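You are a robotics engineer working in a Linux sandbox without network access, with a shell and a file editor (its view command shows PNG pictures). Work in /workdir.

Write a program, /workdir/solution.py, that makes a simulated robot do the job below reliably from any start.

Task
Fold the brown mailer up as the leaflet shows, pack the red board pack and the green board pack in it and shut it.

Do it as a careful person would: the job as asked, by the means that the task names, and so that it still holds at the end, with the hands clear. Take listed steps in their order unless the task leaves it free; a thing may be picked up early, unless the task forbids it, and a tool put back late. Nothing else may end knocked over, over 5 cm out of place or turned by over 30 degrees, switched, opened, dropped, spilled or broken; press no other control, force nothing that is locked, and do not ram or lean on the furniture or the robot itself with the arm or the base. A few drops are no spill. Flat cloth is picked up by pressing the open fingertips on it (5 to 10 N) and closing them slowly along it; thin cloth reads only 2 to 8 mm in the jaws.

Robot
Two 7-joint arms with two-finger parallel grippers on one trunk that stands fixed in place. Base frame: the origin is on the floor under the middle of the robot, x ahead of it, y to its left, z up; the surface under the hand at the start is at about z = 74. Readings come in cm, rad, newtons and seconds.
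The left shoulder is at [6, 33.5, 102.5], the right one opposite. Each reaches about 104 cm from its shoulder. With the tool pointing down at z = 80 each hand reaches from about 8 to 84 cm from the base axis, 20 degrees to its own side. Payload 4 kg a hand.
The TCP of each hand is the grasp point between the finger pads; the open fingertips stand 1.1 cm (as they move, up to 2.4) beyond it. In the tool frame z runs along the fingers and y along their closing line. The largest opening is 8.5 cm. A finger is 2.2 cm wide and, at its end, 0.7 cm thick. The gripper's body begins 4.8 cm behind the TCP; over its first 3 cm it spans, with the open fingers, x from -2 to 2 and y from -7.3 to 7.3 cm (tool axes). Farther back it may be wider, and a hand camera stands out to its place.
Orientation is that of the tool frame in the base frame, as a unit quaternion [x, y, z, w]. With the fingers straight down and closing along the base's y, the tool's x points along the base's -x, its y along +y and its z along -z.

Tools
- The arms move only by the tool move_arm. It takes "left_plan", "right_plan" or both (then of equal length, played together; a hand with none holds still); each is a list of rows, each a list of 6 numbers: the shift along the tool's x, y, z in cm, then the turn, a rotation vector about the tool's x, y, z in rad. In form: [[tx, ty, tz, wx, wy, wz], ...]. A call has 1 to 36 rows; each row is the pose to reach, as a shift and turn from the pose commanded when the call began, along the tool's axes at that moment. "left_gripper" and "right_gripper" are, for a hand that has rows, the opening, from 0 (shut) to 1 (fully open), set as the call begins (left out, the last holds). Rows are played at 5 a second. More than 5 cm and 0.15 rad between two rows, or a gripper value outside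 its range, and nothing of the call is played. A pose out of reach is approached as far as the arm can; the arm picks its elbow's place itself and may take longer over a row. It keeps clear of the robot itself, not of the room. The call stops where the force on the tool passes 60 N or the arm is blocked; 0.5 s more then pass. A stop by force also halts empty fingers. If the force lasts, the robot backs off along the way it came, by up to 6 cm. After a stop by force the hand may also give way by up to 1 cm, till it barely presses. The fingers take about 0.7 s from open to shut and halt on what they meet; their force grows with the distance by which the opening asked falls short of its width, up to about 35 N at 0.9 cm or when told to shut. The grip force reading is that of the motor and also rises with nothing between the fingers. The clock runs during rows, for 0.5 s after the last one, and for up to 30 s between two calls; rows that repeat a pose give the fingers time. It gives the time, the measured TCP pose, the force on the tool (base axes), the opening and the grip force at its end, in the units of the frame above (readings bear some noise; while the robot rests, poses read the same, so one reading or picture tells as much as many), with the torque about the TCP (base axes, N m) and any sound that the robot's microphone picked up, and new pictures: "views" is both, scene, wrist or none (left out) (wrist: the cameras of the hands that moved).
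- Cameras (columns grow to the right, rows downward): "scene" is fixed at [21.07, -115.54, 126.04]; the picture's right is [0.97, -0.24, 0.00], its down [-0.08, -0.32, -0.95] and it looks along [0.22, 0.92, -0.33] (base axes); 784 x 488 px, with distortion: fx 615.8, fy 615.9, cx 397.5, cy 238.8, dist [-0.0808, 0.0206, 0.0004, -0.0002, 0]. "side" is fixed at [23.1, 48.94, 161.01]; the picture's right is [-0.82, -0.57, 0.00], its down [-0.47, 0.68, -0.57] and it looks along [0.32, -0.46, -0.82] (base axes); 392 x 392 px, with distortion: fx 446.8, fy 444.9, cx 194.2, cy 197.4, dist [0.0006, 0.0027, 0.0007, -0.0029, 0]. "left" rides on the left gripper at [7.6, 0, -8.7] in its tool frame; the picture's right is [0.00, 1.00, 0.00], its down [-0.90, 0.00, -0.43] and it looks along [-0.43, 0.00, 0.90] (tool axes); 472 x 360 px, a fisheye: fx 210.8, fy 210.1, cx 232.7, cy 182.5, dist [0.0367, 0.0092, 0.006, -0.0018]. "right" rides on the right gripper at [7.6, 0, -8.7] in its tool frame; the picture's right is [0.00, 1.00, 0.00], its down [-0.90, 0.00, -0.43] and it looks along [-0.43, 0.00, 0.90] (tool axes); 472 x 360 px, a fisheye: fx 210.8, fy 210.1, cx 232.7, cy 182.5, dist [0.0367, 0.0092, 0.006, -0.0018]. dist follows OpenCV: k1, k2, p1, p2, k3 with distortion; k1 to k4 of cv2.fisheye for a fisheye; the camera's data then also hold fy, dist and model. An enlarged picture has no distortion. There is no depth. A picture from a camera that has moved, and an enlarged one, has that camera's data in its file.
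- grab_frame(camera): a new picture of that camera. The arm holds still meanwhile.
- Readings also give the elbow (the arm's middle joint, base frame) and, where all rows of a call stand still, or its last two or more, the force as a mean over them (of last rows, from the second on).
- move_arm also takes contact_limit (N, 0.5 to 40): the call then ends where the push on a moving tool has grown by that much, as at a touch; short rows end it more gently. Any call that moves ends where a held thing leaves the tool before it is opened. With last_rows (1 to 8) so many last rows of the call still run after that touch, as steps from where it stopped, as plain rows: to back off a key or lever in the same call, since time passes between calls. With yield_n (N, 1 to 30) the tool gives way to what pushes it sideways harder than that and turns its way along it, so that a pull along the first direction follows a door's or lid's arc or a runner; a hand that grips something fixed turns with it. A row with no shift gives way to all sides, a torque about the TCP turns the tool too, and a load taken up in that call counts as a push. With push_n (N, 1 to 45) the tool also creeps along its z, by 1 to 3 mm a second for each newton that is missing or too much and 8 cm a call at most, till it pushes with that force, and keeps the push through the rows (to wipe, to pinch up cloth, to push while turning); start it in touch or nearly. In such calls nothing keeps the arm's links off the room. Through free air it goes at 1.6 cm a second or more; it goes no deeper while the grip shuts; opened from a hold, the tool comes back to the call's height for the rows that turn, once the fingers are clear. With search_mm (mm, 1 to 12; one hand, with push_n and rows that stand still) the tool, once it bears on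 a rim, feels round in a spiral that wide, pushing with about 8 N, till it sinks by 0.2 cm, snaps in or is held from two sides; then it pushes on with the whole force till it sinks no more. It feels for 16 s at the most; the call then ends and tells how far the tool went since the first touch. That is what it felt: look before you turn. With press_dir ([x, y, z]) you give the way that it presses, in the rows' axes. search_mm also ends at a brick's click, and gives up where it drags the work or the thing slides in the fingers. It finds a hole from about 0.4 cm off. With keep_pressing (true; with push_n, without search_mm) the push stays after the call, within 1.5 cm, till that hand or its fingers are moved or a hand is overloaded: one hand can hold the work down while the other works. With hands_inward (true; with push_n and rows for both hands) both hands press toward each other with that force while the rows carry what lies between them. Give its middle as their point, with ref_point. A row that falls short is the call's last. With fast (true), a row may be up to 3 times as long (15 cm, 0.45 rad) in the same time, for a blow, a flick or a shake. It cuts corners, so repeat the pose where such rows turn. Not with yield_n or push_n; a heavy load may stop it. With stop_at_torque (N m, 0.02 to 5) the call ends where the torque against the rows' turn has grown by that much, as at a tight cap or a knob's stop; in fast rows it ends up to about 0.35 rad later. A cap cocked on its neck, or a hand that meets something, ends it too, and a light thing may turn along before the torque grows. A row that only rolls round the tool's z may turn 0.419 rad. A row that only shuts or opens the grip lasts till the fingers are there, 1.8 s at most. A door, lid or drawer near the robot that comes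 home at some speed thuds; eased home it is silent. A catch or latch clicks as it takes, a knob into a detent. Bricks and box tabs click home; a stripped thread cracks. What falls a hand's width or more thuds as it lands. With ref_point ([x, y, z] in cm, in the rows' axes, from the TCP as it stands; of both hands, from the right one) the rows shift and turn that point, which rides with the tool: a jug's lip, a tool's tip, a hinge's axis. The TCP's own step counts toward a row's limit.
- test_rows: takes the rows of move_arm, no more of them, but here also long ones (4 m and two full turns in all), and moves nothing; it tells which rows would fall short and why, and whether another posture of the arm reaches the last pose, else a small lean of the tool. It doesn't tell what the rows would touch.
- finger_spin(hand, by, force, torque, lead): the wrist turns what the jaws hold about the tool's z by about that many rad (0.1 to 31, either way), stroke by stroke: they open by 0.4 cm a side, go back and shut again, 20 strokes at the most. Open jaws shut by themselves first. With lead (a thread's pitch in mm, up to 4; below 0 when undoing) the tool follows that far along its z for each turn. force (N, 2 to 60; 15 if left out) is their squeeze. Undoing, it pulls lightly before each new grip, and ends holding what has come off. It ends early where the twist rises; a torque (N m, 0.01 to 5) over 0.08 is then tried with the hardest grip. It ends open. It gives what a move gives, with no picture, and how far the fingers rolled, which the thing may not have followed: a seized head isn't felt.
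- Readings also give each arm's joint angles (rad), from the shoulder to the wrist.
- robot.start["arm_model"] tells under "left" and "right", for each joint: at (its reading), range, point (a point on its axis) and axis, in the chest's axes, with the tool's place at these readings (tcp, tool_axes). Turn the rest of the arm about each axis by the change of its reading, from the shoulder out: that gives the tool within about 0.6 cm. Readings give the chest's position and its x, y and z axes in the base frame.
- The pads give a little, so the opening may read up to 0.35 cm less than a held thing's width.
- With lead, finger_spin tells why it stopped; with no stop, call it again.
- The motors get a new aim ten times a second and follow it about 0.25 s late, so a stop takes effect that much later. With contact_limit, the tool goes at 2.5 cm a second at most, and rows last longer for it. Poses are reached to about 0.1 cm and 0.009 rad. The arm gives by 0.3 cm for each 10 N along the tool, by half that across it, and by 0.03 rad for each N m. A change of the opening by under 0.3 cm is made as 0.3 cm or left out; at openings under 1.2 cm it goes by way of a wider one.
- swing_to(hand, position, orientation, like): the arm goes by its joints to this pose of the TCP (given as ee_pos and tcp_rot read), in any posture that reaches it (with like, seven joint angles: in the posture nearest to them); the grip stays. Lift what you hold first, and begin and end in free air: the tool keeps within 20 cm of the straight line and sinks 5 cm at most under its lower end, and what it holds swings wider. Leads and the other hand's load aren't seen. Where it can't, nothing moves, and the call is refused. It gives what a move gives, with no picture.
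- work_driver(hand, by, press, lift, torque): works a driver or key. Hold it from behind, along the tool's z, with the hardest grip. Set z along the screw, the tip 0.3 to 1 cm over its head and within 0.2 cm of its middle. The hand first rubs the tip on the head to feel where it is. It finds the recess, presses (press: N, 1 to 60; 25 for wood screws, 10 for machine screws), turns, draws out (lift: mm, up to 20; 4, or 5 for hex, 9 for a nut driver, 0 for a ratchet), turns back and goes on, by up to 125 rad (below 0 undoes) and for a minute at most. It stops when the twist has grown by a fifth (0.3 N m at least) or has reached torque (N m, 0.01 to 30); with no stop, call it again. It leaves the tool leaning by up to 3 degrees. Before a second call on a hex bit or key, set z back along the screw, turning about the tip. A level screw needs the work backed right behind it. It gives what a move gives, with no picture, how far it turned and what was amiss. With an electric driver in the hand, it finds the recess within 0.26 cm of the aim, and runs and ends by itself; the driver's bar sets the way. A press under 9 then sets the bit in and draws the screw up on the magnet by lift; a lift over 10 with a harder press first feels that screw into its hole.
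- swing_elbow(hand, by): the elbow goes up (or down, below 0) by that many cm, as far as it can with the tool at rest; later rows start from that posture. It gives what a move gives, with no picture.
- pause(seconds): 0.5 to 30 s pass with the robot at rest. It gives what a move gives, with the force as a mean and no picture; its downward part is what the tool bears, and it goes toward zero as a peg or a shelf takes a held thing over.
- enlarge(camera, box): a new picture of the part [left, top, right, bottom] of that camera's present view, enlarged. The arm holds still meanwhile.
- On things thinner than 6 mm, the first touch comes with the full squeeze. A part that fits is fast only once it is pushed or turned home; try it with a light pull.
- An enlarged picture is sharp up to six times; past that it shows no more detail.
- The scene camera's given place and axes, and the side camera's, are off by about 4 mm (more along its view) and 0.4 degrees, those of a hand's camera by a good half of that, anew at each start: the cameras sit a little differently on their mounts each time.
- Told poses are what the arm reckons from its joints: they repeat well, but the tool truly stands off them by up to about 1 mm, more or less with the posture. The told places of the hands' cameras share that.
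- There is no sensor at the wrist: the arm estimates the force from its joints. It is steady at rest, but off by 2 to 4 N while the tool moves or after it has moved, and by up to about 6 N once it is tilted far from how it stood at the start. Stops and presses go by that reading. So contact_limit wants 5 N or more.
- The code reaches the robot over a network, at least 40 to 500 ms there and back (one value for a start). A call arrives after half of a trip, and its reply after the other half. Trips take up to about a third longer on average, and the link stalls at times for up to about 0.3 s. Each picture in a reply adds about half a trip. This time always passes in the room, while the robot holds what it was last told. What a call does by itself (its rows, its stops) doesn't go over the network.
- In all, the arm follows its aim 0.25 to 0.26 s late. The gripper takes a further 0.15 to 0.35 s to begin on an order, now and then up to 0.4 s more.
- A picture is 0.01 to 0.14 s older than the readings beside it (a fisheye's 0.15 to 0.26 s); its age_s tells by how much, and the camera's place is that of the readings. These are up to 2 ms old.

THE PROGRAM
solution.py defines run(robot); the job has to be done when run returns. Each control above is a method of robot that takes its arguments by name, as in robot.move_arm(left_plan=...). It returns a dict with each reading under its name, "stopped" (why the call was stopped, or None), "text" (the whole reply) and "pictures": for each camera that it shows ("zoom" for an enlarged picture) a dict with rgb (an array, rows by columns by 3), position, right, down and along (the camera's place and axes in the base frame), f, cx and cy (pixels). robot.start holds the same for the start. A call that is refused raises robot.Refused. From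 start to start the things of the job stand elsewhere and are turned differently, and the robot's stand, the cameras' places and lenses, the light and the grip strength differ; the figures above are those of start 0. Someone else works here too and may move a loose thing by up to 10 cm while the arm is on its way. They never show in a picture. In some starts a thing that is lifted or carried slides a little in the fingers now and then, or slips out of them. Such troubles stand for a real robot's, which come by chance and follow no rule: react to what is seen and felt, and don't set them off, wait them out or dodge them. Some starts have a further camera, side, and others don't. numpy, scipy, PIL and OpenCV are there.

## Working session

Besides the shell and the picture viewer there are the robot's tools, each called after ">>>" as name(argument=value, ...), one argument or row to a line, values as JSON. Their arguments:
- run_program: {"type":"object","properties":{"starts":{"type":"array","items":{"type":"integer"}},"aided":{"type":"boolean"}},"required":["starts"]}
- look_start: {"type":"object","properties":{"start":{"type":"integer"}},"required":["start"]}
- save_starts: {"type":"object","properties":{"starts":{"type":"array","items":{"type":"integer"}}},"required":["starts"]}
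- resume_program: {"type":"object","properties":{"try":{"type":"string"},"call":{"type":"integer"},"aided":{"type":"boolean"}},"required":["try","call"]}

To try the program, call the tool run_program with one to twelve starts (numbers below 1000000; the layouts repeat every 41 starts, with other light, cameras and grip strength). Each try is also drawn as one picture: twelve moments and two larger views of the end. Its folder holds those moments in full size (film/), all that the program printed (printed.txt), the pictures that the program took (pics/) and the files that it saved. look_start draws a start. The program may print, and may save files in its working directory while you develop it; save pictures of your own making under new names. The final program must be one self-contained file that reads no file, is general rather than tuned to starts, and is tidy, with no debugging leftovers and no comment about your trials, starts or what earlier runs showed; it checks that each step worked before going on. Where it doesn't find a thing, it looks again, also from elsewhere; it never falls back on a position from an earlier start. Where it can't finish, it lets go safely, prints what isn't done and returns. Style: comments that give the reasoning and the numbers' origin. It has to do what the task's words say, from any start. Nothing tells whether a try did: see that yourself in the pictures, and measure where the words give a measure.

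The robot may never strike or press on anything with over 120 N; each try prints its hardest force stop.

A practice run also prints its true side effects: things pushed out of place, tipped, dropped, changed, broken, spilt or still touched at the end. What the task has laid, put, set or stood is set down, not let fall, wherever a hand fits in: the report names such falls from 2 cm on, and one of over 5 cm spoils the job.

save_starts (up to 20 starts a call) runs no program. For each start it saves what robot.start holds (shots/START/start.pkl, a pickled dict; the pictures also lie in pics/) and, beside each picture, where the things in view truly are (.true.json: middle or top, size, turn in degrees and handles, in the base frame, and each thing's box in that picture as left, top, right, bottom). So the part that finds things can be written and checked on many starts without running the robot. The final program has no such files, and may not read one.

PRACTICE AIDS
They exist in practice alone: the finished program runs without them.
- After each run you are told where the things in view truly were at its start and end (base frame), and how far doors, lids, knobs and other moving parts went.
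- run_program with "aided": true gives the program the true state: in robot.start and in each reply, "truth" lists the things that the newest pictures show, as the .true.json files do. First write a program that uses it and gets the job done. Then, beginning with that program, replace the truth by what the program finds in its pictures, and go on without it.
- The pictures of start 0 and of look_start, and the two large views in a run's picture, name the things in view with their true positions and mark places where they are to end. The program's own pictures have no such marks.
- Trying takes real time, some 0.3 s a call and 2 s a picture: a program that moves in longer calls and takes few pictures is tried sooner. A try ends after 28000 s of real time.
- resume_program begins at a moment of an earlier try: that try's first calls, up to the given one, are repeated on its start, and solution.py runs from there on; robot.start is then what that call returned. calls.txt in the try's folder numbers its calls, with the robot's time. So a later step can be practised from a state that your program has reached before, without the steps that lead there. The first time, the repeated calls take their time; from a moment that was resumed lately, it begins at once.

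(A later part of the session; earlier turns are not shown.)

```bash
cd /workdir && ls && wc -l src/*.py && cat lg && ./lg s14 x backw | tail -30
```

```text
ed.py
lg
mk.sh
pics
runs
shots
sm
solution.py
src
st
start0
summ.py
viz.py
z.py
  193 src/base.py
   85 src/dev.py
   10 src/exp.py
  630 src/job.py
  334 src/see.py
    1 src/state.py
 1253 total
#!/usr/bin/env python3
# lg [run|-] [x] [from] : log with only the changed crease angles
import sys,glob,re,os
os.chdir('/workdir'); a=sys.argv[1:]
d=sorted(glob.glob('runs/*'))[-1] if not a or a[0]=='-' else sorted(glob.glob('runs/*_start'+a[0][1:]))[-1] if a[0][0]=='s' else glob.glob('runs/%03d_start%s'%(int(a[0].split('_')[0]),(a[0]+'_*').split('_')[1]))[0]
pos='x' in a[1:]; tags=[x for x in a[1:] if x!='x']; st={}
for l in open(d+'/log.txt'):
    l=l.rstrip(); m=re.match(r'(\d+) (\w+) (\S*) L(\S+) f(\S+) o(\S+) R(\S+) f(\S+) o(\S+) ?(.*)',l)
    if not m:
        if not tags or 'TROUBLE' in l or any(t in st.get('tag','') for t in tags): print(l)
        continue
    n,name,tag,lp,lf,lo,rp,rf,ro,rest=m.groups(); out=[n]
    if name!='move': out.append(name)
    if tag!=st.get('tag'): out.append(tag.upper()); st['tag']=tag
    for h,p,f,o in (('L',lp,lf,lo),('R',rp,rf,ro)):
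        t=''; F=eval(f)
        if pos and p!=st.get(h+'p'): t+=p; st[h+'p']=p
        if max(abs(x-y) for x,y in zip(F,st.get(h+'f',[0,0,0])))>2: t+='f'+f; st[h+'f']=F
        if abs(float(o)-st.get(h+'o',-1))>0.06: t+='o'+o; st[h+'o']=float(o)
        if t: out.append(h+':'+t)
    m=re.match(r'\| (\S+ y\S+ t\S+) ?(.*)',rest)
    if m:
        if m[1]!=st.get('box'): out.append(m[1].replace(',74.1]',']').replace(' t0','')); st['box']=m[1]
        rest=m[2]
    ws=rest.split()
    while ws and (m:=re.fullmatch(r'([A-Za-z]+)(-?\d+)',ws[0])):
        ws.pop(0)
        if abs(int(m[2])-st.get(m[1],0))>1: out.append(m[0]); st[m[1]]=int(m[2])
    t=re.sub(r'; the commanded pose.*','',' '.join(ws)).replace('the force on the tool changed by as much as was asked','CONTACT')
    if (not tags or any(x in tag for x in tags)) and (len(out)>1 or t) and name!='grab': print(*out,t)
89 BACKWAL R:[28.8,-17.5,88.2]o0.0 right hand out of reach, approached as far as the arm can: row 13 (row 13: joint 4 at its end (1 is at the shoulder); short by 1.4 cm and 0.087 rad)
TROUBLE back wall short
91 R:o0.8 
92 R:[27.0,-17.6,92.9] 
93 R:[27.0,-17.5,97.9] 
99 BACKWAL R:[28.8,-17.7,88.2]f[2,1,0]o0.0 right hand out of reach, approached as far as the arm can: row 13 (row 13: joint 4 at its end (1 is at the shoulder); short by 1.5 cm and 0.105 rad)
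TROUBLE back wall short
101 R:[28.8,-17.6,88.2]o0.8 
102 R:[26.9,-17.7,92.9] 
103 R:[27.0,-17.7,97.9]f[-1,-1,-1] 
109 BACKWAL R:[28.3,-17.3,88.1]o0.0 right hand out of reach, approached as far as the arm can: row 13 (row 13: joint 4 at its end (1 is at the shoulder); short by 0.9 cm and 0.052 rad)
TROUBLE back wall short
111 R:o0.8 
112 L:f[2,2,1] R:[26.4,-17.3,92.7] 
113 L:f[2,-1,1] R:[26.4,-17.3,97.7] 
TROUBLE end back wall
```

```bash
cd /workdir && cat src/job.py
```

```text
PIVOT = np.array([0, 5.5, 0])
REACH = 71.5
TRIES = 3
SLACK = 13
PACK_LEAN = 15
PACKING_GRASPS = ((90, PACK_LEAN), (-90, PACK_LEAN))
HAND_BALLS = np.array([[0, 0.4, 1, 1.2], [0, -0.4, 1, 1.2], [0, 3, -5, 3], [0, -3, -5, 3], [0, 0, -10, 4.8],
                       [0, 0, -16, 4.8], [0, 0, -23, 5], [0, 0, -31, 6], [7.6, 0, -8.7, 2.6], [6, 0, -17, 4.5],
                       [-4.8, 0, -10, 2.8]])


LOOKOUTS = [{hand: FLOOR.pose([x, 22 * s, 28], [0, 0], spin * s) for hand, s in SIDE.items()}
            for x, spin in ((42, -160), (56, -20), (48, 90))]


class Trouble(Exception):
    pass


def arm_shape(hand, pose, opening=0):
    """Balls (x, y, z, radius) round the hand and forearm."""
    p, axes = pose
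    balls = HAND_BALLS.copy()
    balls[:4, 1] += opening * np.array([0.5, -0.5, 0.15, -0.15])
    wrist = p - 31 * axes[:, 2]
    span = np.linalg.norm(wrist - shoulder(hand))
    along = (wrist - shoulder(hand)) / span
    a = min((42.1**2 - 31.4**2 + span**2) / (2 * span), 42.1)
    elbow = shoulder(hand) + a * along + np.sqrt(42.1**2 - a * a) * unit(UP - along * along[2])
    forearm = [np.append(wrist + t * (elbow - wrist), 5.5) for t in (0.25, 0.5, 0.75, 1)]
    return np.vstack([np.column_stack([p + balls[:, :3] @ axes.T, balls[:, 3]]), forearm])


def shoulder(hand):
    return np.array([6, 33.5 * SIDE[hand], 102.5])


def ease(hand, pose):
    """How far the pose lies within the arm's range, in cm; 10 degrees of the last joint count as one."""
    arm = pose[0] - 31 * pose[1][:, 2] - shoulder(hand)
    spin = lean_and_spin(pose[1], hand)[2]
    return min(REACH - np.linalg.norm(arm), (170 - max(abs(spin - bearing(arm)), abs(spin - MID_SPIN[hand]))) / 10)


def clearance(a, b):
    return (np.linalg.norm(a[:, None, :3] - b[None, :, :3], axis=2) - a[:, None, 3] - b[None, :, 3]).min()


def raised(pose, by):
    return pose[0] + by * UP, pose[1]


def backed(pose, by):
    return pose[0] - by * pose[1][:, 2], pose[1]


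class Job:
    def __init__(self, robot):
        self.robot = robot
        self.arms = Arms(robot)
        self.bench = Bench(robot)
        self.holder = None

    @property
    def box(self):
        return self.bench.box

    def view_from(self, poses):
        self.travel(poses, 22, grip=dict.fromkeys(HANDS, FULL_OPEN))
        return [self.bench.view(hand) for hand in HANDS]

    def survey(self):
        for hand in sorted(HANDS, key=lambda h: abs(self.arms.pose[h][0][1])):
            self.arms.swing(hand, LOOKOUTS[0][hand], [10, 12, -10, 95, 3, 74, 140])
        for attempt in range(TRIES):
            views = [view for poses in LOOKOUTS for view in self.view_from(poses)]
            if self.bench.calibrate(views):
                self.bench.map_table(views)
                if all(self.bench.find_pack(views, colour) for colour in PACKS):
                    return self.travel({h: self.rest(h) for h in HANDS}, 20)
        raise Trouble('the blank or a pack is not found')

    def look(self, hoped, wanted):
        bench = self.bench
        x, y = min(self.box.origin[0] + 5, 60), self.box.origin[1] / 2
        self.go_both({h: [raised(now, max(0, TABLE + 11 - now[0][2])),
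                          FLOOR.pose([np.clip(now[0][0], 32, 60), y + 23 * SIDE[h], 22], [0, 0], 30 * SIDE[h])]
                      for h, now in self.arms.pose.items()})
        views = self.view_from({h: FLOOR.pose([x, y + 8.6 * s, 23], 15 * heading(55 * s), 55 * s) for h, s in SIDE.items()})
        missing = [] if bench.find_box(views, hoped) else ['mailer']
        missing += [c for c in PACKS if not bench.find_pack(views, c, 0 if c == wanted else 2) and c == wanted]
        for poses in LOOKOUTS[::-1]:
            if missing:
                views += self.view_from(poses)
                missing = [thing for thing in missing
                           if not (bench.find_pack(views, thing) if thing in PACKS else bench.find_box(views, hoped))]
        self.robot.check(bench)
        self.travel({h: self.rest(h) for h in HANDS}, 20)
        if missing:
            raise Trouble('not found again: ' + ', '.join(missing))

    def confirm(self, hand):
        self.holder = hand
        if self.bench.box_has_moved(self.bench.view(hand)):
            raise Trouble('the mailer is not where it was')

    def go(self, hand, *poses, grip=None, **options):
        self.go_both({hand: poses}, grip=None if grip is None else {hand: grip}, **options)

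    def go_both(self, paths, **options):
        why = self.arms.move(paths, **options)
        if why:
            raise Trouble(why)

    def travel(self, goals, over, grip=None):
        """Free-air moves: up to the height `over`, across, and down to the goals."""
        paths = {}
        for hand, goal in goals.items():
            now = self.arms.pose[hand]
            paths[hand] = [raised(p, max(0, TABLE + over + 2.4 - p[0][2])) for p in (now, goal)] + [goal]
        self.go_both(paths, grip=grip, hold=1)
        self.arms.sync(goals)

    def rest(self, hand, out=26):
        return FLOOR.pose([50, out * SIDE[hand], 20], [0, 0], 30 * SIDE[hand])

    def hold_pose(self, frame, place, lean, spin):
        """Shut fingers with their lowest corner on the card at `place`."""
        axes = attitude(lean, spin)
        low = [-1.1 * np.sign(axes[2, 0]), -0.35 * np.sign(axes[2, 1]), 2.4]
        return frame.pose([place[0], place[1], CARD], lean, spin, low)

    def press(self, hand, pose, force=20):
        self.confirm(hand)
        self.go(hand, raised(pose, 0.3), raised(pose, -0.3), step=0.7)
        for _ in range(3):
            missing = force - self.arms.force(hand)[2]
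            if abs(missing) < 4:
                return
            self.go(hand, raised(self.arms.pose[hand], -missing / 18), step=0.5)
        raise Trouble('no hold on the card')

    def flick(self, hand, crease, width, spin, aside=0, stay=False):
        """crease: frame on the crease with x toward the free edge."""
        corner = [-1.1 * cos(spin), 0, 2.4]

        def tip(x, z):
            return crease.pose([x, 0, z], [-1, aside], spin, corner)

        def push():
            return (self.arms.force(hand) - idle) @ crease.axes[:, 0]

        for attempt in range(4):
            self.go(hand, tip(width + 0.8, 0.6))
            idle = self.arms.force(hand)
            self.go(hand, tip(width + 0.8, -0.25), step=0.5)
            p, axes = self.arms.measured(hand)
            floor = max(crease.local(p + axes @ corner)[2], -0.15)
            r = width - 0.5
            self.go(hand, tip(width + 0.3, floor - 0.12), tip(r, floor - 0.12), step=0.5)
            for _ in range(3):
                if push() > 8:
                    break
                r -= min(0.3, (10.5 - push()) / 22)
                self.go(hand, tip(r, floor - 0.12))
            arc = [tip(r * cos(a), floor - 0.08 + (r - a / 300) * sin(a)) for a in (3, 7, 12, 18, 25, 32, 40, 48, 56)]
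            self.go(hand, *arc[:5])
            held = push() > 3.5
            self.go(hand, *arc[5:])
            if held and stay:
                return
            self.go(hand, tip(width - 0.8, 3.6), tip(width + 0.8, 2.5))
            if held:
                return
        raise Trouble('a flap does not come off the table')

    def grip_flap(self, hand, crease, spin):
        gap = 4.0
        lower = [0, gap / 2 * sin(spin), tip_length(gap)]

        def scoop(x, z, lean):
            return crease.pose([x, 0, z], [lean, 0], spin, lower)

        self.go(hand, scoop(7.4, 4, 30), grip=gap)
        self.go(hand, scoop(6, 1.5, 34), scoop(5.2, 0.25, 34), step=1.5)
        self.go(hand, scoop(3.9, 0.25, 34), scoop(3, 0.3, 30), step=0.8)
        self.go(hand, scoop(2.6, 0.3, 24), grip=1.2, hold=2)

    def workplace(self):
        """How far ahead the base's middle is to lie."""
        edge, foot = self.bench.edge, self.bench.foot
        return np.clip(50, edge + 10.5, min(edge + 22.5, foot - 18))

    def at_workplace(self):
        x, y, _ = self.box.origin
        return abs(x - self.workplace()) < 1.2 and abs(y) < 3 and abs(wrap(self.box.yaw - 90)) < 4

    def turning_path(self):
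        """The blank's frames on its way to the workplace."""
        box = self.box
        swing = wrap(90 - box.yaw)
        yaws = box.yaw + np.linspace(0, swing, int(abs(swing) / 7) + 2)
        spots = [[max(self.workplace() - PIVOT[1], self.bench.edge + 5 + 10 * abs(cos(yaw))), 0, TABLE] for yaw in yaws]
        first = box.at(PIVOT)
        drawn = [min(first[0], spots[0][0]), first[1], TABLE]
        slide = [*np.linspace(first, drawn, 4, endpoint=False), *np.linspace(drawn, spots[0], 6, endpoint=False)]
        return [Frame(*stop).sub(-PIVOT, 0) for stop in [(spot, box.yaw) for spot in slide] + list(zip(spots, yaws))]

    def turn_blank(self):
        box, bench = self.box, self.bench
        side = self.handle_side()
        crease = max((box.sub([14.01 * side, v, 0], 90 - 90 * side) for v in (0, 3, -3)),
                     key=lambda crease: min(abs(crease.at([5, 0, 0])[0] - bench.edge), 1.2))
        frames = self.turning_path()

        def carried(grip_spin):
            p, axes = crease.pose([0.75, 0, 2.3], [22, 0], grip_spin)
            return [(frame.at(box.local(p)), frame.axes @ box.axes.T @ axes) for frame in frames]

        plans = []
        for hand, holder in OTHER.items():
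            spin = max((0, 180), key=lambda spin: ease(hand, crease.pose([5, 0, 0], [0, 0], spin)) - spin / 1000)
            work = crease.pose([5, 0, 0], [0, 0], spin)
            for grip_spin in (90, -90):
                path = list(itertools.takewhile(lambda pose: ease(hand, pose) > 0, carried(grip_spin)))
                if not path or min(ease(hand, work), ease(hand, crease.pose([7, 0, 4], [34, 0], grip_spin))) < -1:
                    continue
                balls = np.vstack([arm_shape(hand, work), arm_shape(hand, path[0], 4)])
                for toward, lean, off in itertools.product(range(90, 271, 15), (25, 35), range(-70, 71, 35)):
                    hold = self.hold_pose(crease, [-4.3, 0], lean * heading(toward), toward + off)
                    shape = arm_shape(holder, hold)[4:]
                    margin = min(clearance(balls, shape), ease(holder, hold), bench.room(shape), 5)
                    plans.append(((margin > 0.5, len(path), margin - 0.02 * lean), hand, spin, grip_spin, hold, path, (toward, lean, off)))
        if not plans:
            raise Trouble('the blank is out of reach')
        score, hand, spin, grip_spin, hold, path, info = max(plans, key=lambda plan: plan[0])
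        self.robot.log('PLAN', score, len(frames), hand, spin, grip_spin, info)
        holder = OTHER[hand]
        self.travel({holder: raised(hold, 1.5), hand: crease.pose([6.5, 0, 4], [0, 0], spin)}, 8,
                    grip={hand: 0, holder: 0})
        self.press(holder, hold)
        if not self.flap_is_up(side):
            self.flick(hand, crease, 4.54, spin)
        self.grip_flap(hand, crease, grip_spin)
        self.go(hand, path[0], step=0.8)
        self.pinch(hand)
        self.go(holder, raised(hold, 2), raised(hold, 10), self.rest(holder, 46))
        self.go(hand, *path, step=2.5, carrying=True)
        self.go(hand, path[-1], grip=3.5, hold=2)
        self.go(hand, backed(path[-1], 5))
        bench.box = frames[len(path) - 1]

    def handle_side(self):
        return max((1, -1), key=lambda s: (self.flap_is_up(s), -s * cos(self.box.yaw)))

    def flap_is_up(self, s):
        return self.bench.folds['top', s] + self.bench.folds['inner', s] > 16

    def pinch(self, hand):
        self.go(hand, self.arms.pose[hand], grip=0, hold=3)
        if not 0.08 < self.arms.opening(hand) < 0.45:
            raise Trouble('the card is not between the fingers')

    def front_wall(self):
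        box = self.box
        hand = 'left' if box.origin[1] > 0 else 'right'
        holder, s = OTHER[hand], SIDE[hand]
        crease = box.sub([2.6 * s, -5.6, 0], -90)
        hold = self.hold_pose(box, [2 * s, 4.5], [-18 * s, 22], 90 + 90 * s)
        self.travel({holder: raised(hold, 1.5), hand: crease.pose([6.6, 0, 2], [0, 0], 0)}, 8,
                    grip={hand: 0, holder: 0})
        self.press(holder, hold)
        if self.bench.folds['front'] < 20:
            self.flick(hand, crease, 4.63, 0)

        def tip(x, z):
            return crease.pose([x, 0, z], [0, 0], 0, [-1.1, 0, 2.4])

        self.go(hand, tip(5.3, 0.2), tip(4.35, 0.2), *[tip(4.4 * cos(a), 4.4 * sin(a) - 0.8) for a in (20, 30, 40, 50)],
                tip(1.5, 2.9), *[tip(3.5 * cos(a) + 0.08, 3.5 * sin(a) + 0.1) for a in (90, 105, 120, 133, 145, 156)], step=1)
        self.robot.pause(seconds=6)
        self.go(hand, tip(-2.6, 2.4), tip(-1.2, 3.4), tip(1.5, 3.8), tip(2, 7), step=1.5)

    def back_wall(self):
        box = self.box
        s = -1 if self.flap_is_up(1) else 1
        holder = HAND_AT[s]
        hand = OTHER[holder]
        crease = box.sub([4.3 * s, 5.65, 0], 90)
        hold = self.hold_pose(box, [13 * s, -1.5], [35 * s, 0], 90 - 90 * s)
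        spin = 90 * SIDE[hand]
        back = [0, -0.7 * sin(spin), 2.3]

        def tip(x, z, lean, across=0):
            return crease.pose([x, across * s, z], [lean, 0], spin, back)

        def under(a, lean, deep=2):
            r = 20.0 - a / 75
            return tip(r * cos(a) - deep * sin(lean), r * sin(a) - deep * cos(lean), lean, 7.5)

        self.go(hand, tip(20.6, 10, 28, 20), grip=0)
        self.travel({holder: raised(hold, 1.5), hand: tip(20.6, 2, 28, 7.5)}, 8, grip={holder: 0})
        self.press(holder, hold)
        self.go(hand, tip(20.4, -1.3, 28, 7.5), under(0, 28, 1.5), step=1.5)
        self.go(hand, under(5, 29, 1.5), under(10, 30, 1.5), under(20, 31, 1.7), under(30, 34), step=2)
        self.go(hand, under(40, 39), under(50, 45), under(60, 52), under(66, 57), step=2)
        self.go(hand, tip(4.6, 9, 57), tip(1.2, 3.5, 57), step=2)
        self.go(hand, *[tip(3.3 * cos(a) + 0.08, 3.3 * sin(a) + 0.1, lean)
                        for a, lean in ((90, 50), (105, 42), (120, 35), (133, 28), (145, 22), (158, 18))])
        self.robot.pause(seconds=6)
        self.go(hand, tip(-2.3, 2.4, 28), tip(-1.2, 3.3, 40), tip(1, 3.3, 55), tip(5, 4, 55), step=1.5)
        self.go_both({hand: [tip(14, 8, 45)], holder: [raised(hold, 1), backed(raised(hold, 1), 8)]})

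    def hold_base(self, s):
        """The hand of the other side presses the base down, so that side s can be worked on."""
        holder = HAND_AT[-s]
        return holder, self.hold_pose(self.box, [-4.2 * s, -0.8], [-22 * s, -7], 90 + 90 * s)

    def ears(self, s):
        box = self.box
        holder, hold = self.hold_base(s)
        hand = OTHER[holder]

        def tip(end, a, r, h, out, ahead):
            return box.pose([s * (8.6 + r * cos(a)), end * (5.7 - r * sin(a)), h], [s * out, -ahead], -90)

        ends = [end for end, ear in ((1, 'back ear'), (-1, 'front ear')) if self.bench.folds[ear, s] < 90 - SLACK]
        for end in ends:
            angles = [-60, -25, 0, 25, 45, 65, 90, 110, 124, 135]
< truncated lines 332-350 >
...ll(self, s):
        box = self.box
        holder, hold = self.hold_base(s)
        hand = OTHER[holder]
        crease = box.sub([8.84 * s, -0.8, 0], 90 - 90 * s)
        spin, aside = -90 * s, -6 * s

        def outer(x, z, lean, gap):
            """The inner edge of the outer finger's tip at (x, z)."""
            return crease.pose([x, 0, z], [lean, aside], spin, [0, gap / 2 * sin(spin), tip_length(gap)])

        def chain(a, d, reach=5.12, deep=0.9):
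            x, z = reach * heading(a) + deep * heading(d)
            return crease.pose([x, 0, z + CARD / 2], [90 - d, aside], spin)

        self.travel({holder: raised(hold, 1.5)}, 8, grip={holder: 0})
        self.press(holder, hold, 28)
        if self.bench.folds['top', s] < 45:
            self.travel({hand: crease.pose([12.5, 0, 4], [0, aside], 0)}, 7, grip={hand: 0})
            if not self.flap_is_up(s):
                self.flick(hand, crease.sub([5.17, 0, 0], 0), 4.54, 0, aside)
            self.grip_flap(hand, crease.sub([5.17, 0, 0], 0), spin)
            self.go(hand, chain(2, 75), chain(2, 95), step=0.7)
            self.pinch(hand)
            self.go(hand, *[chain(bearing([x, z]), d, np.hypot(x, z)) for x, z, d in ((4.9, 0.35, 100), (4.6, 0.5, 104), (4.3, 0.5, 108), (4.05, 0.45, 111), (3.85, 0.2, 114), (3.8, -0.1, 116), (3.85, -0.4, 116))])
            self.robot.pause(seconds=5)
            self.go(hand, *[chain(a, d, 4.7, 0.4) for a, d in ((10, 108), (20, 110), (35, 115))], step=1)
            self.go(hand, *[chain(a, 115, 4.7, 0.4) for a in (50, 62, 75)], step=1, hold=8)
            loose = chain(45, 112, 4.75, 0.4)
            self.go(hand, chain(60, 115, 4.7, 0.4), loose, step=1)
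            self.go(hand, loose, grip=1.3, hold=2)
            self.go(hand, backed(chain(45, 108), 4.6), outer(7, 9, 30, 1.2), outer(8, 4, 55, 1.2), step=2)
        else:
            self.travel({hand: outer(8, 4, 55, 1.2)}, 9, grip={hand: 1.2})
        self.go(hand, outer(7.5, 1.2, 55, 4.3), grip=4.3, hold=2)
        self.go(hand, outer(4, 1.3, 55, 4.3), outer(3, 1.8, 55, 4.3), outer(2, 2.8, 55, 4.3), outer(0.4, 3.6, 50, 4.3), step=1)
        self.go(hand, outer(0.3, 3.6, 15, 4.3), outer(0.25, 2.6, 8, 4.3), step=0.5, swing=0.09)
        for gap, z in ((3.5, 2.0), (2.7, 0.35), (2.0, 0.35), (1.3, 0.45)):
            self.go(hand, outer(0.15, z, gap, gap), grip=gap, step=0.5, hold=1)
        self.go(hand, outer(0.1, 0.45, 0, 0.65), outer(0.1, 0.45, 0, 0.65), outer(0.1, 0.7, 0, 0.65), grip=0, hold=2)
        self.go(hand, outer(0.1, 0.3, 0, 0.65))
        self.go(hand, self.arms.pose[hand], grip=2.5, hold=2)
        self.go(hand, raised(self.arms.pose[hand], 6))
        self.robot.log('CLICKS', self.arms.clicks)

    def pack_pose(self, pack, grasp, lift):
        """A grasp is the hand's turn against the pack and its lean about the closing line."""
        spin, lean = grasp
        return pack.sub([0, 0, 0], spin).pose([0.4, 0, 0.8 + lift], [lean, 0], 0, [0, 0, tip_length(5)])

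    def choose_grasp(self, colour, grasps):
        pack = self.bench.packs[colour]
        hand = 'left' if pack.origin[1] > self.box.origin[1] / 2 else 'right'

        def margin(grasp):
            pose = self.pack_pose(pack, grasp, 0)
            return min(self.bench.room(arm_shape(hand, pose, 7.5), colour), ease(hand, pose), 1.5)

        def effort(grasp):
            return abs(wrap(pack.yaw + grasp[0])) / 300 + abs(grasp[1] - PACK_LEAN) / 100 + 0.8 * (grasp[0] % 180 == 0)

        grasp = max(grasps, key=lambda grasp: margin(grasp) - effort(grasp))
        return hand, grasp, margin(grasp)

    def take_pack(self, colour, hand, grasp):
        was = self.bench.packs[colour]
        width = PACK[int(grasp[0] % 180 == 0)]
        self.travel({hand: self.pack_pose(was, grasp, 4)}, 8, grip={hand: min(width + 2.5, FULL_OPEN)})
        found = self.bench.find_pack([self.bench.view(hand)], colour)
        pack = self.bench.packs[colour]
        if not found or np.linalg.norm(pack.origin - was.origin) > 2 or abs(pack.yaw - was.yaw) > 15:
            raise Trouble(f'the {colour} pack is not where it was')
        self.go(hand, self.pack_pose(pack, grasp, 2.5), self.pack_pose(pack, grasp, 0), step=1.5)
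        self.go(hand, self.pack_pose(pack, grasp, 0), grip=width - 1, hold=3)
        if abs(self.arms.opening(hand) - width) > 0.6:
            raise Trouble(f'the {colour} pack is not between the fingers')
        drawn = Frame([min(pack.origin[0], self.bench.foot - 7), *pack.origin[1:]], pack.yaw)
        self.go(hand, self.pack_pose(pack, grasp, 1.2), self.pack_pose(drawn, grasp, 1.2), step=2.5, carrying=True)

    def set_pack_down(self, hand, place, grasp):
        self.go(hand, *[self.pack_pose(place, grasp, z) for z in (0.6, 0.25, 0)], step=1.3, carrying=True)
        self.go(hand, self.arms.pose[hand], grip=self.arms.opening(hand) + 0.6, hold=2)
        self.go(hand, self.pack_pose(place, grasp, 2.5), step=1.5)

    def work_area(self):
        """The distance of each cell from where the blank and the low hands will pass."""
        frames = [self.box] if self.bench.folds['front'] > 30 or self.at_workplace() else self.turning_path()
        lane = np.array([(0, -4, 0), (27, -4, 0), (27, 3, 0), (0, 3, 0)])
        loops = [frame.at(loop) for frame in frames for loop in mailer_shape({}) + [lane * [self.handle_side(), 1, 1]]]
        loops += [frames[-1].at(lane * [s, 1, 1]) for s in (1, -1)]
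        return ndimage.distance_transform_edt(1 - footprint(loops)) * CELL

    def well_placed(self, colour):
        cell = tuple(np.round((self.bench.packs[colour].origin[:2] - GRID[0, 0]) / CELL).astype(int))
        return self.packed(colour) or self.work_area()[cell] > 4.6 and self.choose_grasp(colour, PACKING_GRASPS)[2] > 0.3

    def park(self, colour):
        bench = self.bench
        hand, grasp, _ = self.choose_grasp(colour, list(itertools.product((90, -90, 0, 180), (15, 0, -15, 30, -30))))
        pack = bench.packs[colour]
        other = next(p for c, p in bench.packs.items() if c != colour)
        margin = np.min([self.work_area() - 6, ndimage.distance_transform_edt(bench.free) * CELL - 5,
                         bench.foot - 9 - GRID[..., 0], GRID[..., 0] - 32, SIDE[hand] * GRID[..., 1],
                         61 - np.linalg.norm(GRID - shoulder(hand)[:2], axis=2),
                         np.linalg.norm(GRID - other.origin[:2], axis=2) - 14], axis=0)
        score = np.minimum(margin, 0.5) - 0.02 * np.linalg.norm(GRID - pack.origin[:2], axis=2)
        place = Frame([*GRID.reshape(-1, 2)[score.argmax()], TABLE], pack.yaw)
        self.robot.log('PARK', colour, hand, grasp, place.origin, margin.flat[score.argmax()])
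        self.take_pack(colour, hand, grasp)
        self.go(hand, self.pack_pose(place, grasp, 1.2), step=2.5, carrying=True)
        self.set_pack_down(hand, place, grasp)
        bench.packs[colour] = place

    def packed(self, colour):
        corners = self.box.local(self.bench.packs[colour].at(block_shape(PACK)[0]))
        return (abs(corners[:, :2] - [0, 0.4]) < [7.2, 4.9]).all()

    def pack(self, colour):
        hand, grasp, _ = self.choose_grasp(colour, PACKING_GRASPS)
        s = SIDE[hand]

        def spot(u, v):
            return self.box.sub([u * s, v, CARD], -90 - grasp[0])

        self.take_pack(colour, hand, grasp)
        self.go(hand, *[self.pack_pose(spot(u, v), grasp, z) for u, v, z in (
            (16, -2.5, 1.2), (14, -2.5, 5.4), (3.3, -2.5, 5.4), (3.3, -0.9, 5.4), (3.3, -0.2, 2.5))], step=2.5, carrying=True)
        self.set_pack_down(hand, spot(3.3, -0.2), grasp)
        self.go(hand, self.pack_pose(spot(3.3, -1.5), grasp, 5.5), self.pack_pose(spot(4, -5), grasp, 9), step=2.5)
        self.bench.packs[colour] = spot(3.3, -0.2)

    def hold_wall(self, s):
        """The hand of the other side grips the finished wall there."""
        holder = HAND_AT[-s]
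        hold = self.box.pose([-8.6 * s, -2.6, 2], [0, -15], -90)
        self.travel({holder: raised(hold, 4.5)}, 8, grip={holder: 2.4})
        self.confirm(holder)
        self.go(holder, hold, step=1.5)
        self.go(holder, hold, grip=0, hold=3)
        return holder, hold

    def let_wall_go(self, holder, hold):
        self.go(holder, hold, grip=2.2, hold=2)
        self.go(holder, raised(hold, 5), step=1.5)

    def wing(self, s):
        box = self.box
        hand = HAND_AT[s]

        def fork(w, z=12.2):
            radial = np.array([s * cos(w), -sin(w)])
            return box.pose([*([8 * s, 5.8] + 2.5 * radial), z], 12 * radial, bearing(radial))

        def slot(u, gap, z=12.7):
            return box.pose([u * s, 6.2, z], [0, 0], 90 - 90 * s, [0, -gap / 2 * s, tip_length(gap)])

        now = self.bench.folds['wing', s]
        if now < 45:
            first = fork(now)
            self.travel({hand: (first[0] + 5 * np.append(heading(box.yaw + 90 - (90 + now) * s), 0), first[1])}, 12, grip={hand: 4.5})
            self.go(hand, first, step=1.5)
            self.go(hand, first, grip=0.6, hold=2)
            self.go(hand, *[fork(w) for w in range(15, 121, 15) if w > now], hold=6)
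            self.go(hand, fork(100), fork(80), fork(62))
            self.go(hand, fork(62), grip=2.6, hold=1)
            self.go(hand, fork(62, 16), step=2)
        self.travel({hand: slot(12.5, 2.6)}, 16, grip={hand: 2.6})
        self.go(hand, slot(6, 2.6), step=0.7)
        self.go(hand, slot(6, 2.6), slot(6, 1.9), grip=1.3, hold=14)
        self.go(hand, slot(6, 2.6), grip=2.6, hold=2)
        self.go(hand, slot(12, 2.6), step=1.5)

    def tuck_flap(self, s):
        box = self.box
        hand = HAND_AT[s]

        def pinch(lid, bend, d=1.9):
            flap = np.array([0, -sin(lid + bend), cos(lid + bend)])
            out = np.array([s, 0, 0])
            z, x = -unit(flap + out), unit(flap - out)
            axes = box.axes @ np.column_stack([x, np.cross(z, x), z])
            return box.at([0, 5.8 - 11.02 * sin(lid), 4.73 + 11.02 * cos(lid)] + d * flap) - 2.4 * axes[:, 2], axes

        now = self.bench.folds['tuck']
        self.travel({hand: pinch(-2, now, 6.5)}, 22, grip={hand: 7})
        self.go(hand, pinch(-2, now), step=1.5)
        self.go(hand, pinch(-2, now), grip=0.6, hold=3)
        self.go(hand, pinch(-12, 30), pinch(-22, 65), pinch(-25, 100), step=1, hold=10)
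        self.go(hand, pinch(-10, 75), pinch(8, 52), step=1)
        self.go(hand, pinch(8, 52), grip=3.5, hold=2)
        self.go(hand, pinch(8, 52, 7), step=1.5)

    def close(self, s):
        box = self.box
        hand = HAND_AT[s]
        holder = OTHER[hand]
        gap = 5.0

        def cradle(lid, bend, d=2.6):
            b = -d * cos(bend) + np.sqrt(gap**2 - (d * sin(bend))**2)
            corner = np.array([5.8, 4.73]) + 11.02 * heading(90 + lid)
            front = corner + d * heading(90 + lid + bend) + 0.08 * heading(lid + bend)
            back = corner - b * heading(90 + lid) + 0.08 * heading(lid)
            lean = min(-bearing(back - front), 40)
            return box.pose([2.8 * s, *front], [0, lean], 90 - 90 * s, [0, gap / 2 * s, tip_length(gap)])

        hold = box.pose([-8.92 * s, -2.5, 4.85], [-28 * s, 0], 90 + 90 * s, [-0.5, 0, 2.4])
        self.travel({holder: raised(hold, 1.5)}, 8, grip={holder: 0})
        self.press(holder, hold, 14)
        self.travel({hand: backed(cradle(-12, 52), 2)}, 22, grip={hand: gap})
        self.go(hand, cradle(-12, 52))
        self.go(hand, *[cradle(*a) for a in ((0, 54), (12, 60), (24, 68), (36, 80), (46, 94), (55, 106), (62, 107))], step=0.8)
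        self.go(hand, cradle(69, 106), cradle(74, 105), step=0.5)
        last = box.pose([2.8 * s, -1.8, 4.5], [0, 3], 90 - 90 * s, [0, -gap / 2 * s, tip_length(gap)])
        self.go(hand, raised(last, 1.5), step=0.5)
        self.go(hand, last, step=0.4, hold=8)
        self.go(hand, raised(last, 5), step=1.5)
        self.go(holder, backed(hold, 5), step=1.5)

    def lid_flaps(self, s):
        holder, hold = self.hold_wall(s)
        if self.bench.folds['wing', s] < 90 - SLACK:
            self.wing(s)
        if s < 0 and self.bench.folds['tuck'] < 48 - SLACK:
            self.tuck_flap(s)
        self.let_wall_go(holder, hold)

    def retreat(self):
        """Lets go of whatever is held or pressed and draws both hands out the way they point."""
        arms = self.arms
        arms.sync()
        for hand in sorted(HANDS, key=lambda h: h == self.holder):
            if arms.pose[hand][0][2] < TABLE + 22:
                arms.move({hand: [arms.pose[hand]]}, grip={hand: arms.opening(hand) + 0.8}, hold=2)
                arms.move({hand: [backed(arms.pose[hand], 5)]}, step=1.5)
                p, axes = arms.pose[hand]
                arms.move({hand: [(p + 5 * UP, attitude([0, 0], lean_and_spin(axes, hand)[2]))]}, step=1.5)

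    def achieve(self, what, act, done, hoped=(), wanted=None):
        for attempt in range(TRIES):
            if done():
                return
            self.robot.tag = what.replace(' ', '')[:7]
            try:
                act()
            except (Trouble, self.robot.Refused) as trouble:
                self.robot.log('TROUBLE', what, trouble)
                self.robot.snap(self.box.origin + 3 * UP, half=22)
                self.retreat()
            self.robot.tag = 'look'
            self.look(dict(hoped), wanted)
        if not done():
            raise Trouble(what)

    def make_room(self):
        for colour in PACKS:
            self.achieve('parking', partial(self.park, colour), partial(self.well_placed, colour), wanted=colour)

    def fold(self, what, act, angles, clicks=0):
        self.make_room()
        clicks += self.arms.clicks
        self.achieve(what, act, hoped=angles, done=lambda: self.arms.clicks >= clicks and all(
            self.bench.folds[crease] >= angle - SLACK for crease, angle in angles.items()))

    def work(self):
        self.make_room()
        if self.bench.folds['front'] < 30:
            self.achieve('turning', self.turn_blank, self.at_workplace, {('inner', self.handle_side()): 32})
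        self.fold('front wall', self.front_wall, {'front': 87})
        self.fold('back wall', self.back_wall, {'back': 87})
        for s in (-1, 1):
            self.fold('ears', partial(self.ears, s), {('back ear', s): 90, ('front ear', s): 90})
        for s in (1, -1):
            self.fold('side wall', partial(self.side_wall, s), {(part, s): 90 for part in ('outer', 'top', 'inner')},
                      2 * (self.bench.folds['outer', s] < 80))
        self.fold('wing', partial(self.lid_flaps, 1), {('wing', 1): 90})
        self.fold('wing', partial(self.lid_flaps, -1), {('wing', -1): 90, 'tuck': 48})
        for colour in PACKS:
            self.make_room()
            self.achieve('packing', partial(self.pack, colour), partial(self.packed, colour), wanted=colour)
        self.achieve('shutting', partial(self.close, 1), lambda: self.bench.folds['lid'] > 85, {'lid': 90, 'tuck': 90})
```

```bash
cd /workdir && sed -n 325,355p src/job.py; cat src/base.py
```

```text
        def tip(end, a, r, h, out, ahead):
            return box.pose([s * (8.6 + r * cos(a)), end * (5.7 - r * sin(a)), h], [s * out, -ahead], -90)

        ends = [end for end, ear in ((1, 'back ear'), (-1, 'front ear')) if self.bench.folds[ear, s] < 90 - SLACK]
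        for end in ends:
            angles = [-60, -25, 0, 25, 45, 65, 90, 110, 124, 135]
            sweep = [tip(end, *row) for row in zip(
                angles, np.interp(angles, [-60, -25, 25, 90], [5, 4.1, 3.9, 3.3]),
                np.interp(angles, [-25, 45, 140], [1.4, 1.85, 1.2]),
                np.interp(angles, [25, 65, 110, 140], [37, 31, 18, 12]),
                np.interp(angles, [-25, 0, 65, 90], [-14, -8, 20, 24] if end > 0 else [14, 12, 3, 3]))]
            if end == ends[0]:
                self.travel({holder: raised(hold, 1.5), hand: backed(sweep[0], 9)}, 7.5, grip={hand: 0, holder: 0})
                self.press(holder, hold)
            else:
                self.travel({hand: backed(sweep[0], 5)}, 7)
            self.go(hand, sweep[0], step=2.5)
            self.go(hand, *sweep[1:], hold=16, step=1.5)
            seat = [box.pose([8.6 * s, v * end, z], [4 * s, -26 if end > 0 else 3], -90, [1.1 * end, 0, 2.4])
                    for v, z in ((4.3, 6.2), (4.2, 4.55), (3.0, 4.3), (3.0, 6.2))]
            self.go(hand, sweep[7], sweep[5], raised(sweep[5], 4.5), seat[0], step=1.5)
            self.go(hand, *seat[1:3], step=0.45, hold=2)
            self.go(hand, seat[3])

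    def side_wall(self, s):
        box = self.box
        holder, hold = self.hold_base(s)
        hand = OTHER[holder]
        crease = box.sub([8.84 * s, -0.8, 0], 90 - 90 * s)
        spin, aside = -90 * s, -6 * s
import itertools
import re
from functools import partial

import numpy as np
import cv2
from scipy import ndimage
from scipy.spatial.transform import Rotation as Rot

HANDS = ('left', 'right')
OTHER = {'left': 'right', 'right': 'left'}
SIDE = {'left': 1, 'right': -1}
HAND_AT = {1: 'left', -1: 'right'}
MID_SPIN = {'left': -30, 'right': 30}
FULL_OPEN = 8.5
UP = np.array([0.0, 0.0, 1.0])


def unit(v):
    v = np.asarray(v, float)
    return v / np.linalg.norm(v)


def turn(axis, deg):
    return Rot.from_rotvec(unit(axis) * np.radians(deg)).as_matrix()


def sin(deg):
    return np.sin(np.radians(deg))


def cos(deg):
    return np.cos(np.radians(deg))


def wrap(deg, middle=0.0):
    return (deg - middle + 180) % 360 - 180 + middle


def bearing(v):
    return np.degrees(np.arctan2(v[1], v[0]))


def heading(deg):
    return np.array([cos(deg), sin(deg)])


def attitude(lean, spin):
    """Tool axes. From fingers-down with the camera toward the bearing `spin`, the hand's
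    body is leant along the level vector `lean`, whose length is the angle in degrees."""
    tilt = Rot.from_rotvec(np.radians([-lean[1], lean[0], 0])).as_matrix()
    return tilt @ turn(UP, spin) @ np.diag([1.0, -1.0, -1.0])


def lean_and_spin(axes, hand):
    """The inverse of attitude, with the spin counted within the range of that hand's last joint."""
    back = -axes[:, 2]
    lean = heading(bearing(back)) * np.degrees(np.arccos(np.clip(back[2], -1, 1)))
    camera = Rot.from_rotvec(np.radians([lean[1], -lean[0], 0])).apply(axes[:, 0])
    return np.append(lean, wrap(bearing(camera), MID_SPIN[hand]))


def tip_length(opening):
    """How far the fingertips stand beyond the TCP: they swing on 5.75 cm links, 1.1 cm open, 2.4 cm shut."""
    return np.sqrt(5.75**2 - (opening / 2 - 0.55)**2) - 3.3


def project(cam, pts):
    """Pixels (n, 2) of base-frame points, and which of them lie in the picture."""
    d = np.asarray(pts, float) - np.asarray(cam['position'])
    x, y, z = d @ np.asarray(cam['right']), d @ np.asarray(cam['down']), d @ np.asarray(cam['along'])
    k = cam.get('dist')
    if cam.get('model') == 'fisheye' and k is not None:
        r = np.hypot(x, y) + 1e-9
        t = np.arctan2(r, z)
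        s = t * (1 + k[0] * t**2 + k[1] * t**4 + k[2] * t**6 + k[3] * t**8) / r
        a, b, ok = x * s, y * s, t < 1.05
    else:
        ok = z > 1
        a, b = x / np.maximum(z, 1), y / np.maximum(z, 1)
        r2 = a * a + b * b
        if k is not None and len(k) == 5:
            ok = ok & (r2 < 1.0)
            g = 1 + k[0] * r2 + k[1] * r2**2 + k[4] * r2**3
            a, b = (a * g + 2 * k[2] * a * b + k[3] * (r2 + 2 * a * a),
                    b * g + k[2] * (r2 + 2 * b * b) + 2 * k[3] * a * b)
    px = np.stack([cam['cx'] + cam['f'] * a, cam['cy'] + cam.get('fy', cam['f']) * b], -1) - 0.5
    h, w = cam['rgb'].shape[:2]
    return px, ok & (px[..., 0] > 0) & (px[..., 0] < w - 1) & (px[..., 1] > 0) & (px[..., 1] < h - 1)


class Frame:
    def __init__(self, origin, yaw):
        self.origin, self.yaw, self.axes = np.array(origin, float), yaw, turn(UP, yaw)

    def at(self, local):
        return self.origin + np.asarray(local, float) @ self.axes.T

    def local(self, point):
        return (np.asarray(point, float) - self.origin) @ self.axes

    def sub(self, origin, yaw):
        return Frame(self.at(origin), self.yaw + yaw)

    def pose(self, place, lean, spin, point=(0, 0, 2.4)):
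        """The tool pose that puts `point` (tool axes; the shut fingertips if left out) at `place`."""
        axes = self.axes @ attitude(lean, spin)
        return self.at(place) - axes @ np.asarray(point, float), axes


class Arms:
    def __init__(self, robot):
        self.robot = robot
        self.last = robot.start
        self.pose = {}
        self.grip = {}
        self.clicks = 0
        self.sync()

    def measured(self, hand):
        return (np.array(self.last[hand + '_ee_pos'], float),
                Rot.from_quat(self.last[hand + '_tcp_rot']).as_matrix())

    def force(self, hand):
        return np.array(self.last[hand + '_wrist_force'], float)

    def opening(self, hand):
        return self.last[hand + '_opening']

    def sync(self, hands=HANDS):
        for hand in hands:
            self.pose[hand] = self.measured(hand)

    def swing(self, hand, pose, joints):
        self.last = self.robot.swing_to(hand=hand, position=pose[0].tolist(), like=np.radians(joints).tolist(),
                                        orientation=Rot.from_matrix(pose[1]).as_quat().tolist())
        self.sync([hand])

    def rows(self, paths, step, swing):
        rows = {h: [] for h in paths}
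        now = {h: self.pose[h] for h in paths}
        for i in range(max(len(p) for p in paths.values())):
            goal = {h: p[min(i, len(p) - 1)] for h, p in paths.items()}
            ends = {h: (lean_and_spin(now[h][1], h), lean_and_spin(goal[h][1], h)) for h in paths}

            def between(h, t):
                a = ends[h][0] + t * (ends[h][1] - ends[h][0])
                return now[h][0] + t * (goal[h][0] - now[h][0]), attitude(a[:2], a[2])

            n = 1
            for h in paths:
                rate = max(Rot.from_matrix(between(h, t)[1].T @ between(h, t + 0.05)[1]).magnitude() / 0.05
                           for t in (0, 0.5, 0.95))
                n = max(n, int(np.ceil(max(np.linalg.norm(goal[h][0] - now[h][0]) / step, rate / swing))))
            for h in paths:
                rows[h] += [between(h, k / n) for k in range(1, n + 1)]
            now = goal
        return rows

    def move(self, paths, step=4.5, swing=0.14, grip=None, hold=0, carrying=False, **options):
        """Takes the hands through their lists of poses, in step. Returns why it ended early, or None."""
        rows = {h: r + r[-1:] * hold for h, r in self.rows(paths, step, swing).items()}
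        total, i = len(next(iter(rows.values()))), 0
        while i < total:
            n = min(36, total - i)
            plans = {}
            for h in rows:
                p0, r0 = self.pose[h]
                plans[h] = [list(r0.T @ (p - p0)) + list(Rot.from_matrix(r0.T @ r).as_rotvec())
                            for p, r in rows[h][i:i + n]]
                n = min([n] + [k for k, row in enumerate(plans[h]) if np.linalg.norm(row[3:]) > 2.0])
            args = {h + '_plan': [[float(x) for x in row] for row in plans[h][:n]] for h in plans}
            if grip:
                self.grip.update(grip)
                args.update({h + '_gripper': float(np.clip(g / FULL_OPEN, 0, 1)) for h, g in grip.items()})
            self.last = self.robot.move_arm(**args, **options)
            self.clicks += self.last['text'].count('click')
            why = self.last['stopped'] or ('short' if 'as far as the arm can' in self.last['text'] else None)
            if why and 'left the tool' in why and not carrying:
                for h in HANDS:
                    rows.setdefault(h, [self.pose[h]] * total)
                self.sync()
                i = min(i + int(re.search(r'row (\d+)', why).group(1)) - 1, total - 1)
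                grip = dict(self.grip)
                continue
            if why:
                self.sync(HANDS if self.last['stopped'] else rows)
                return why
            grip = None
            i += n
            for h in rows:
                self.pose[h] = rows[h][i - 1]
        return None
```

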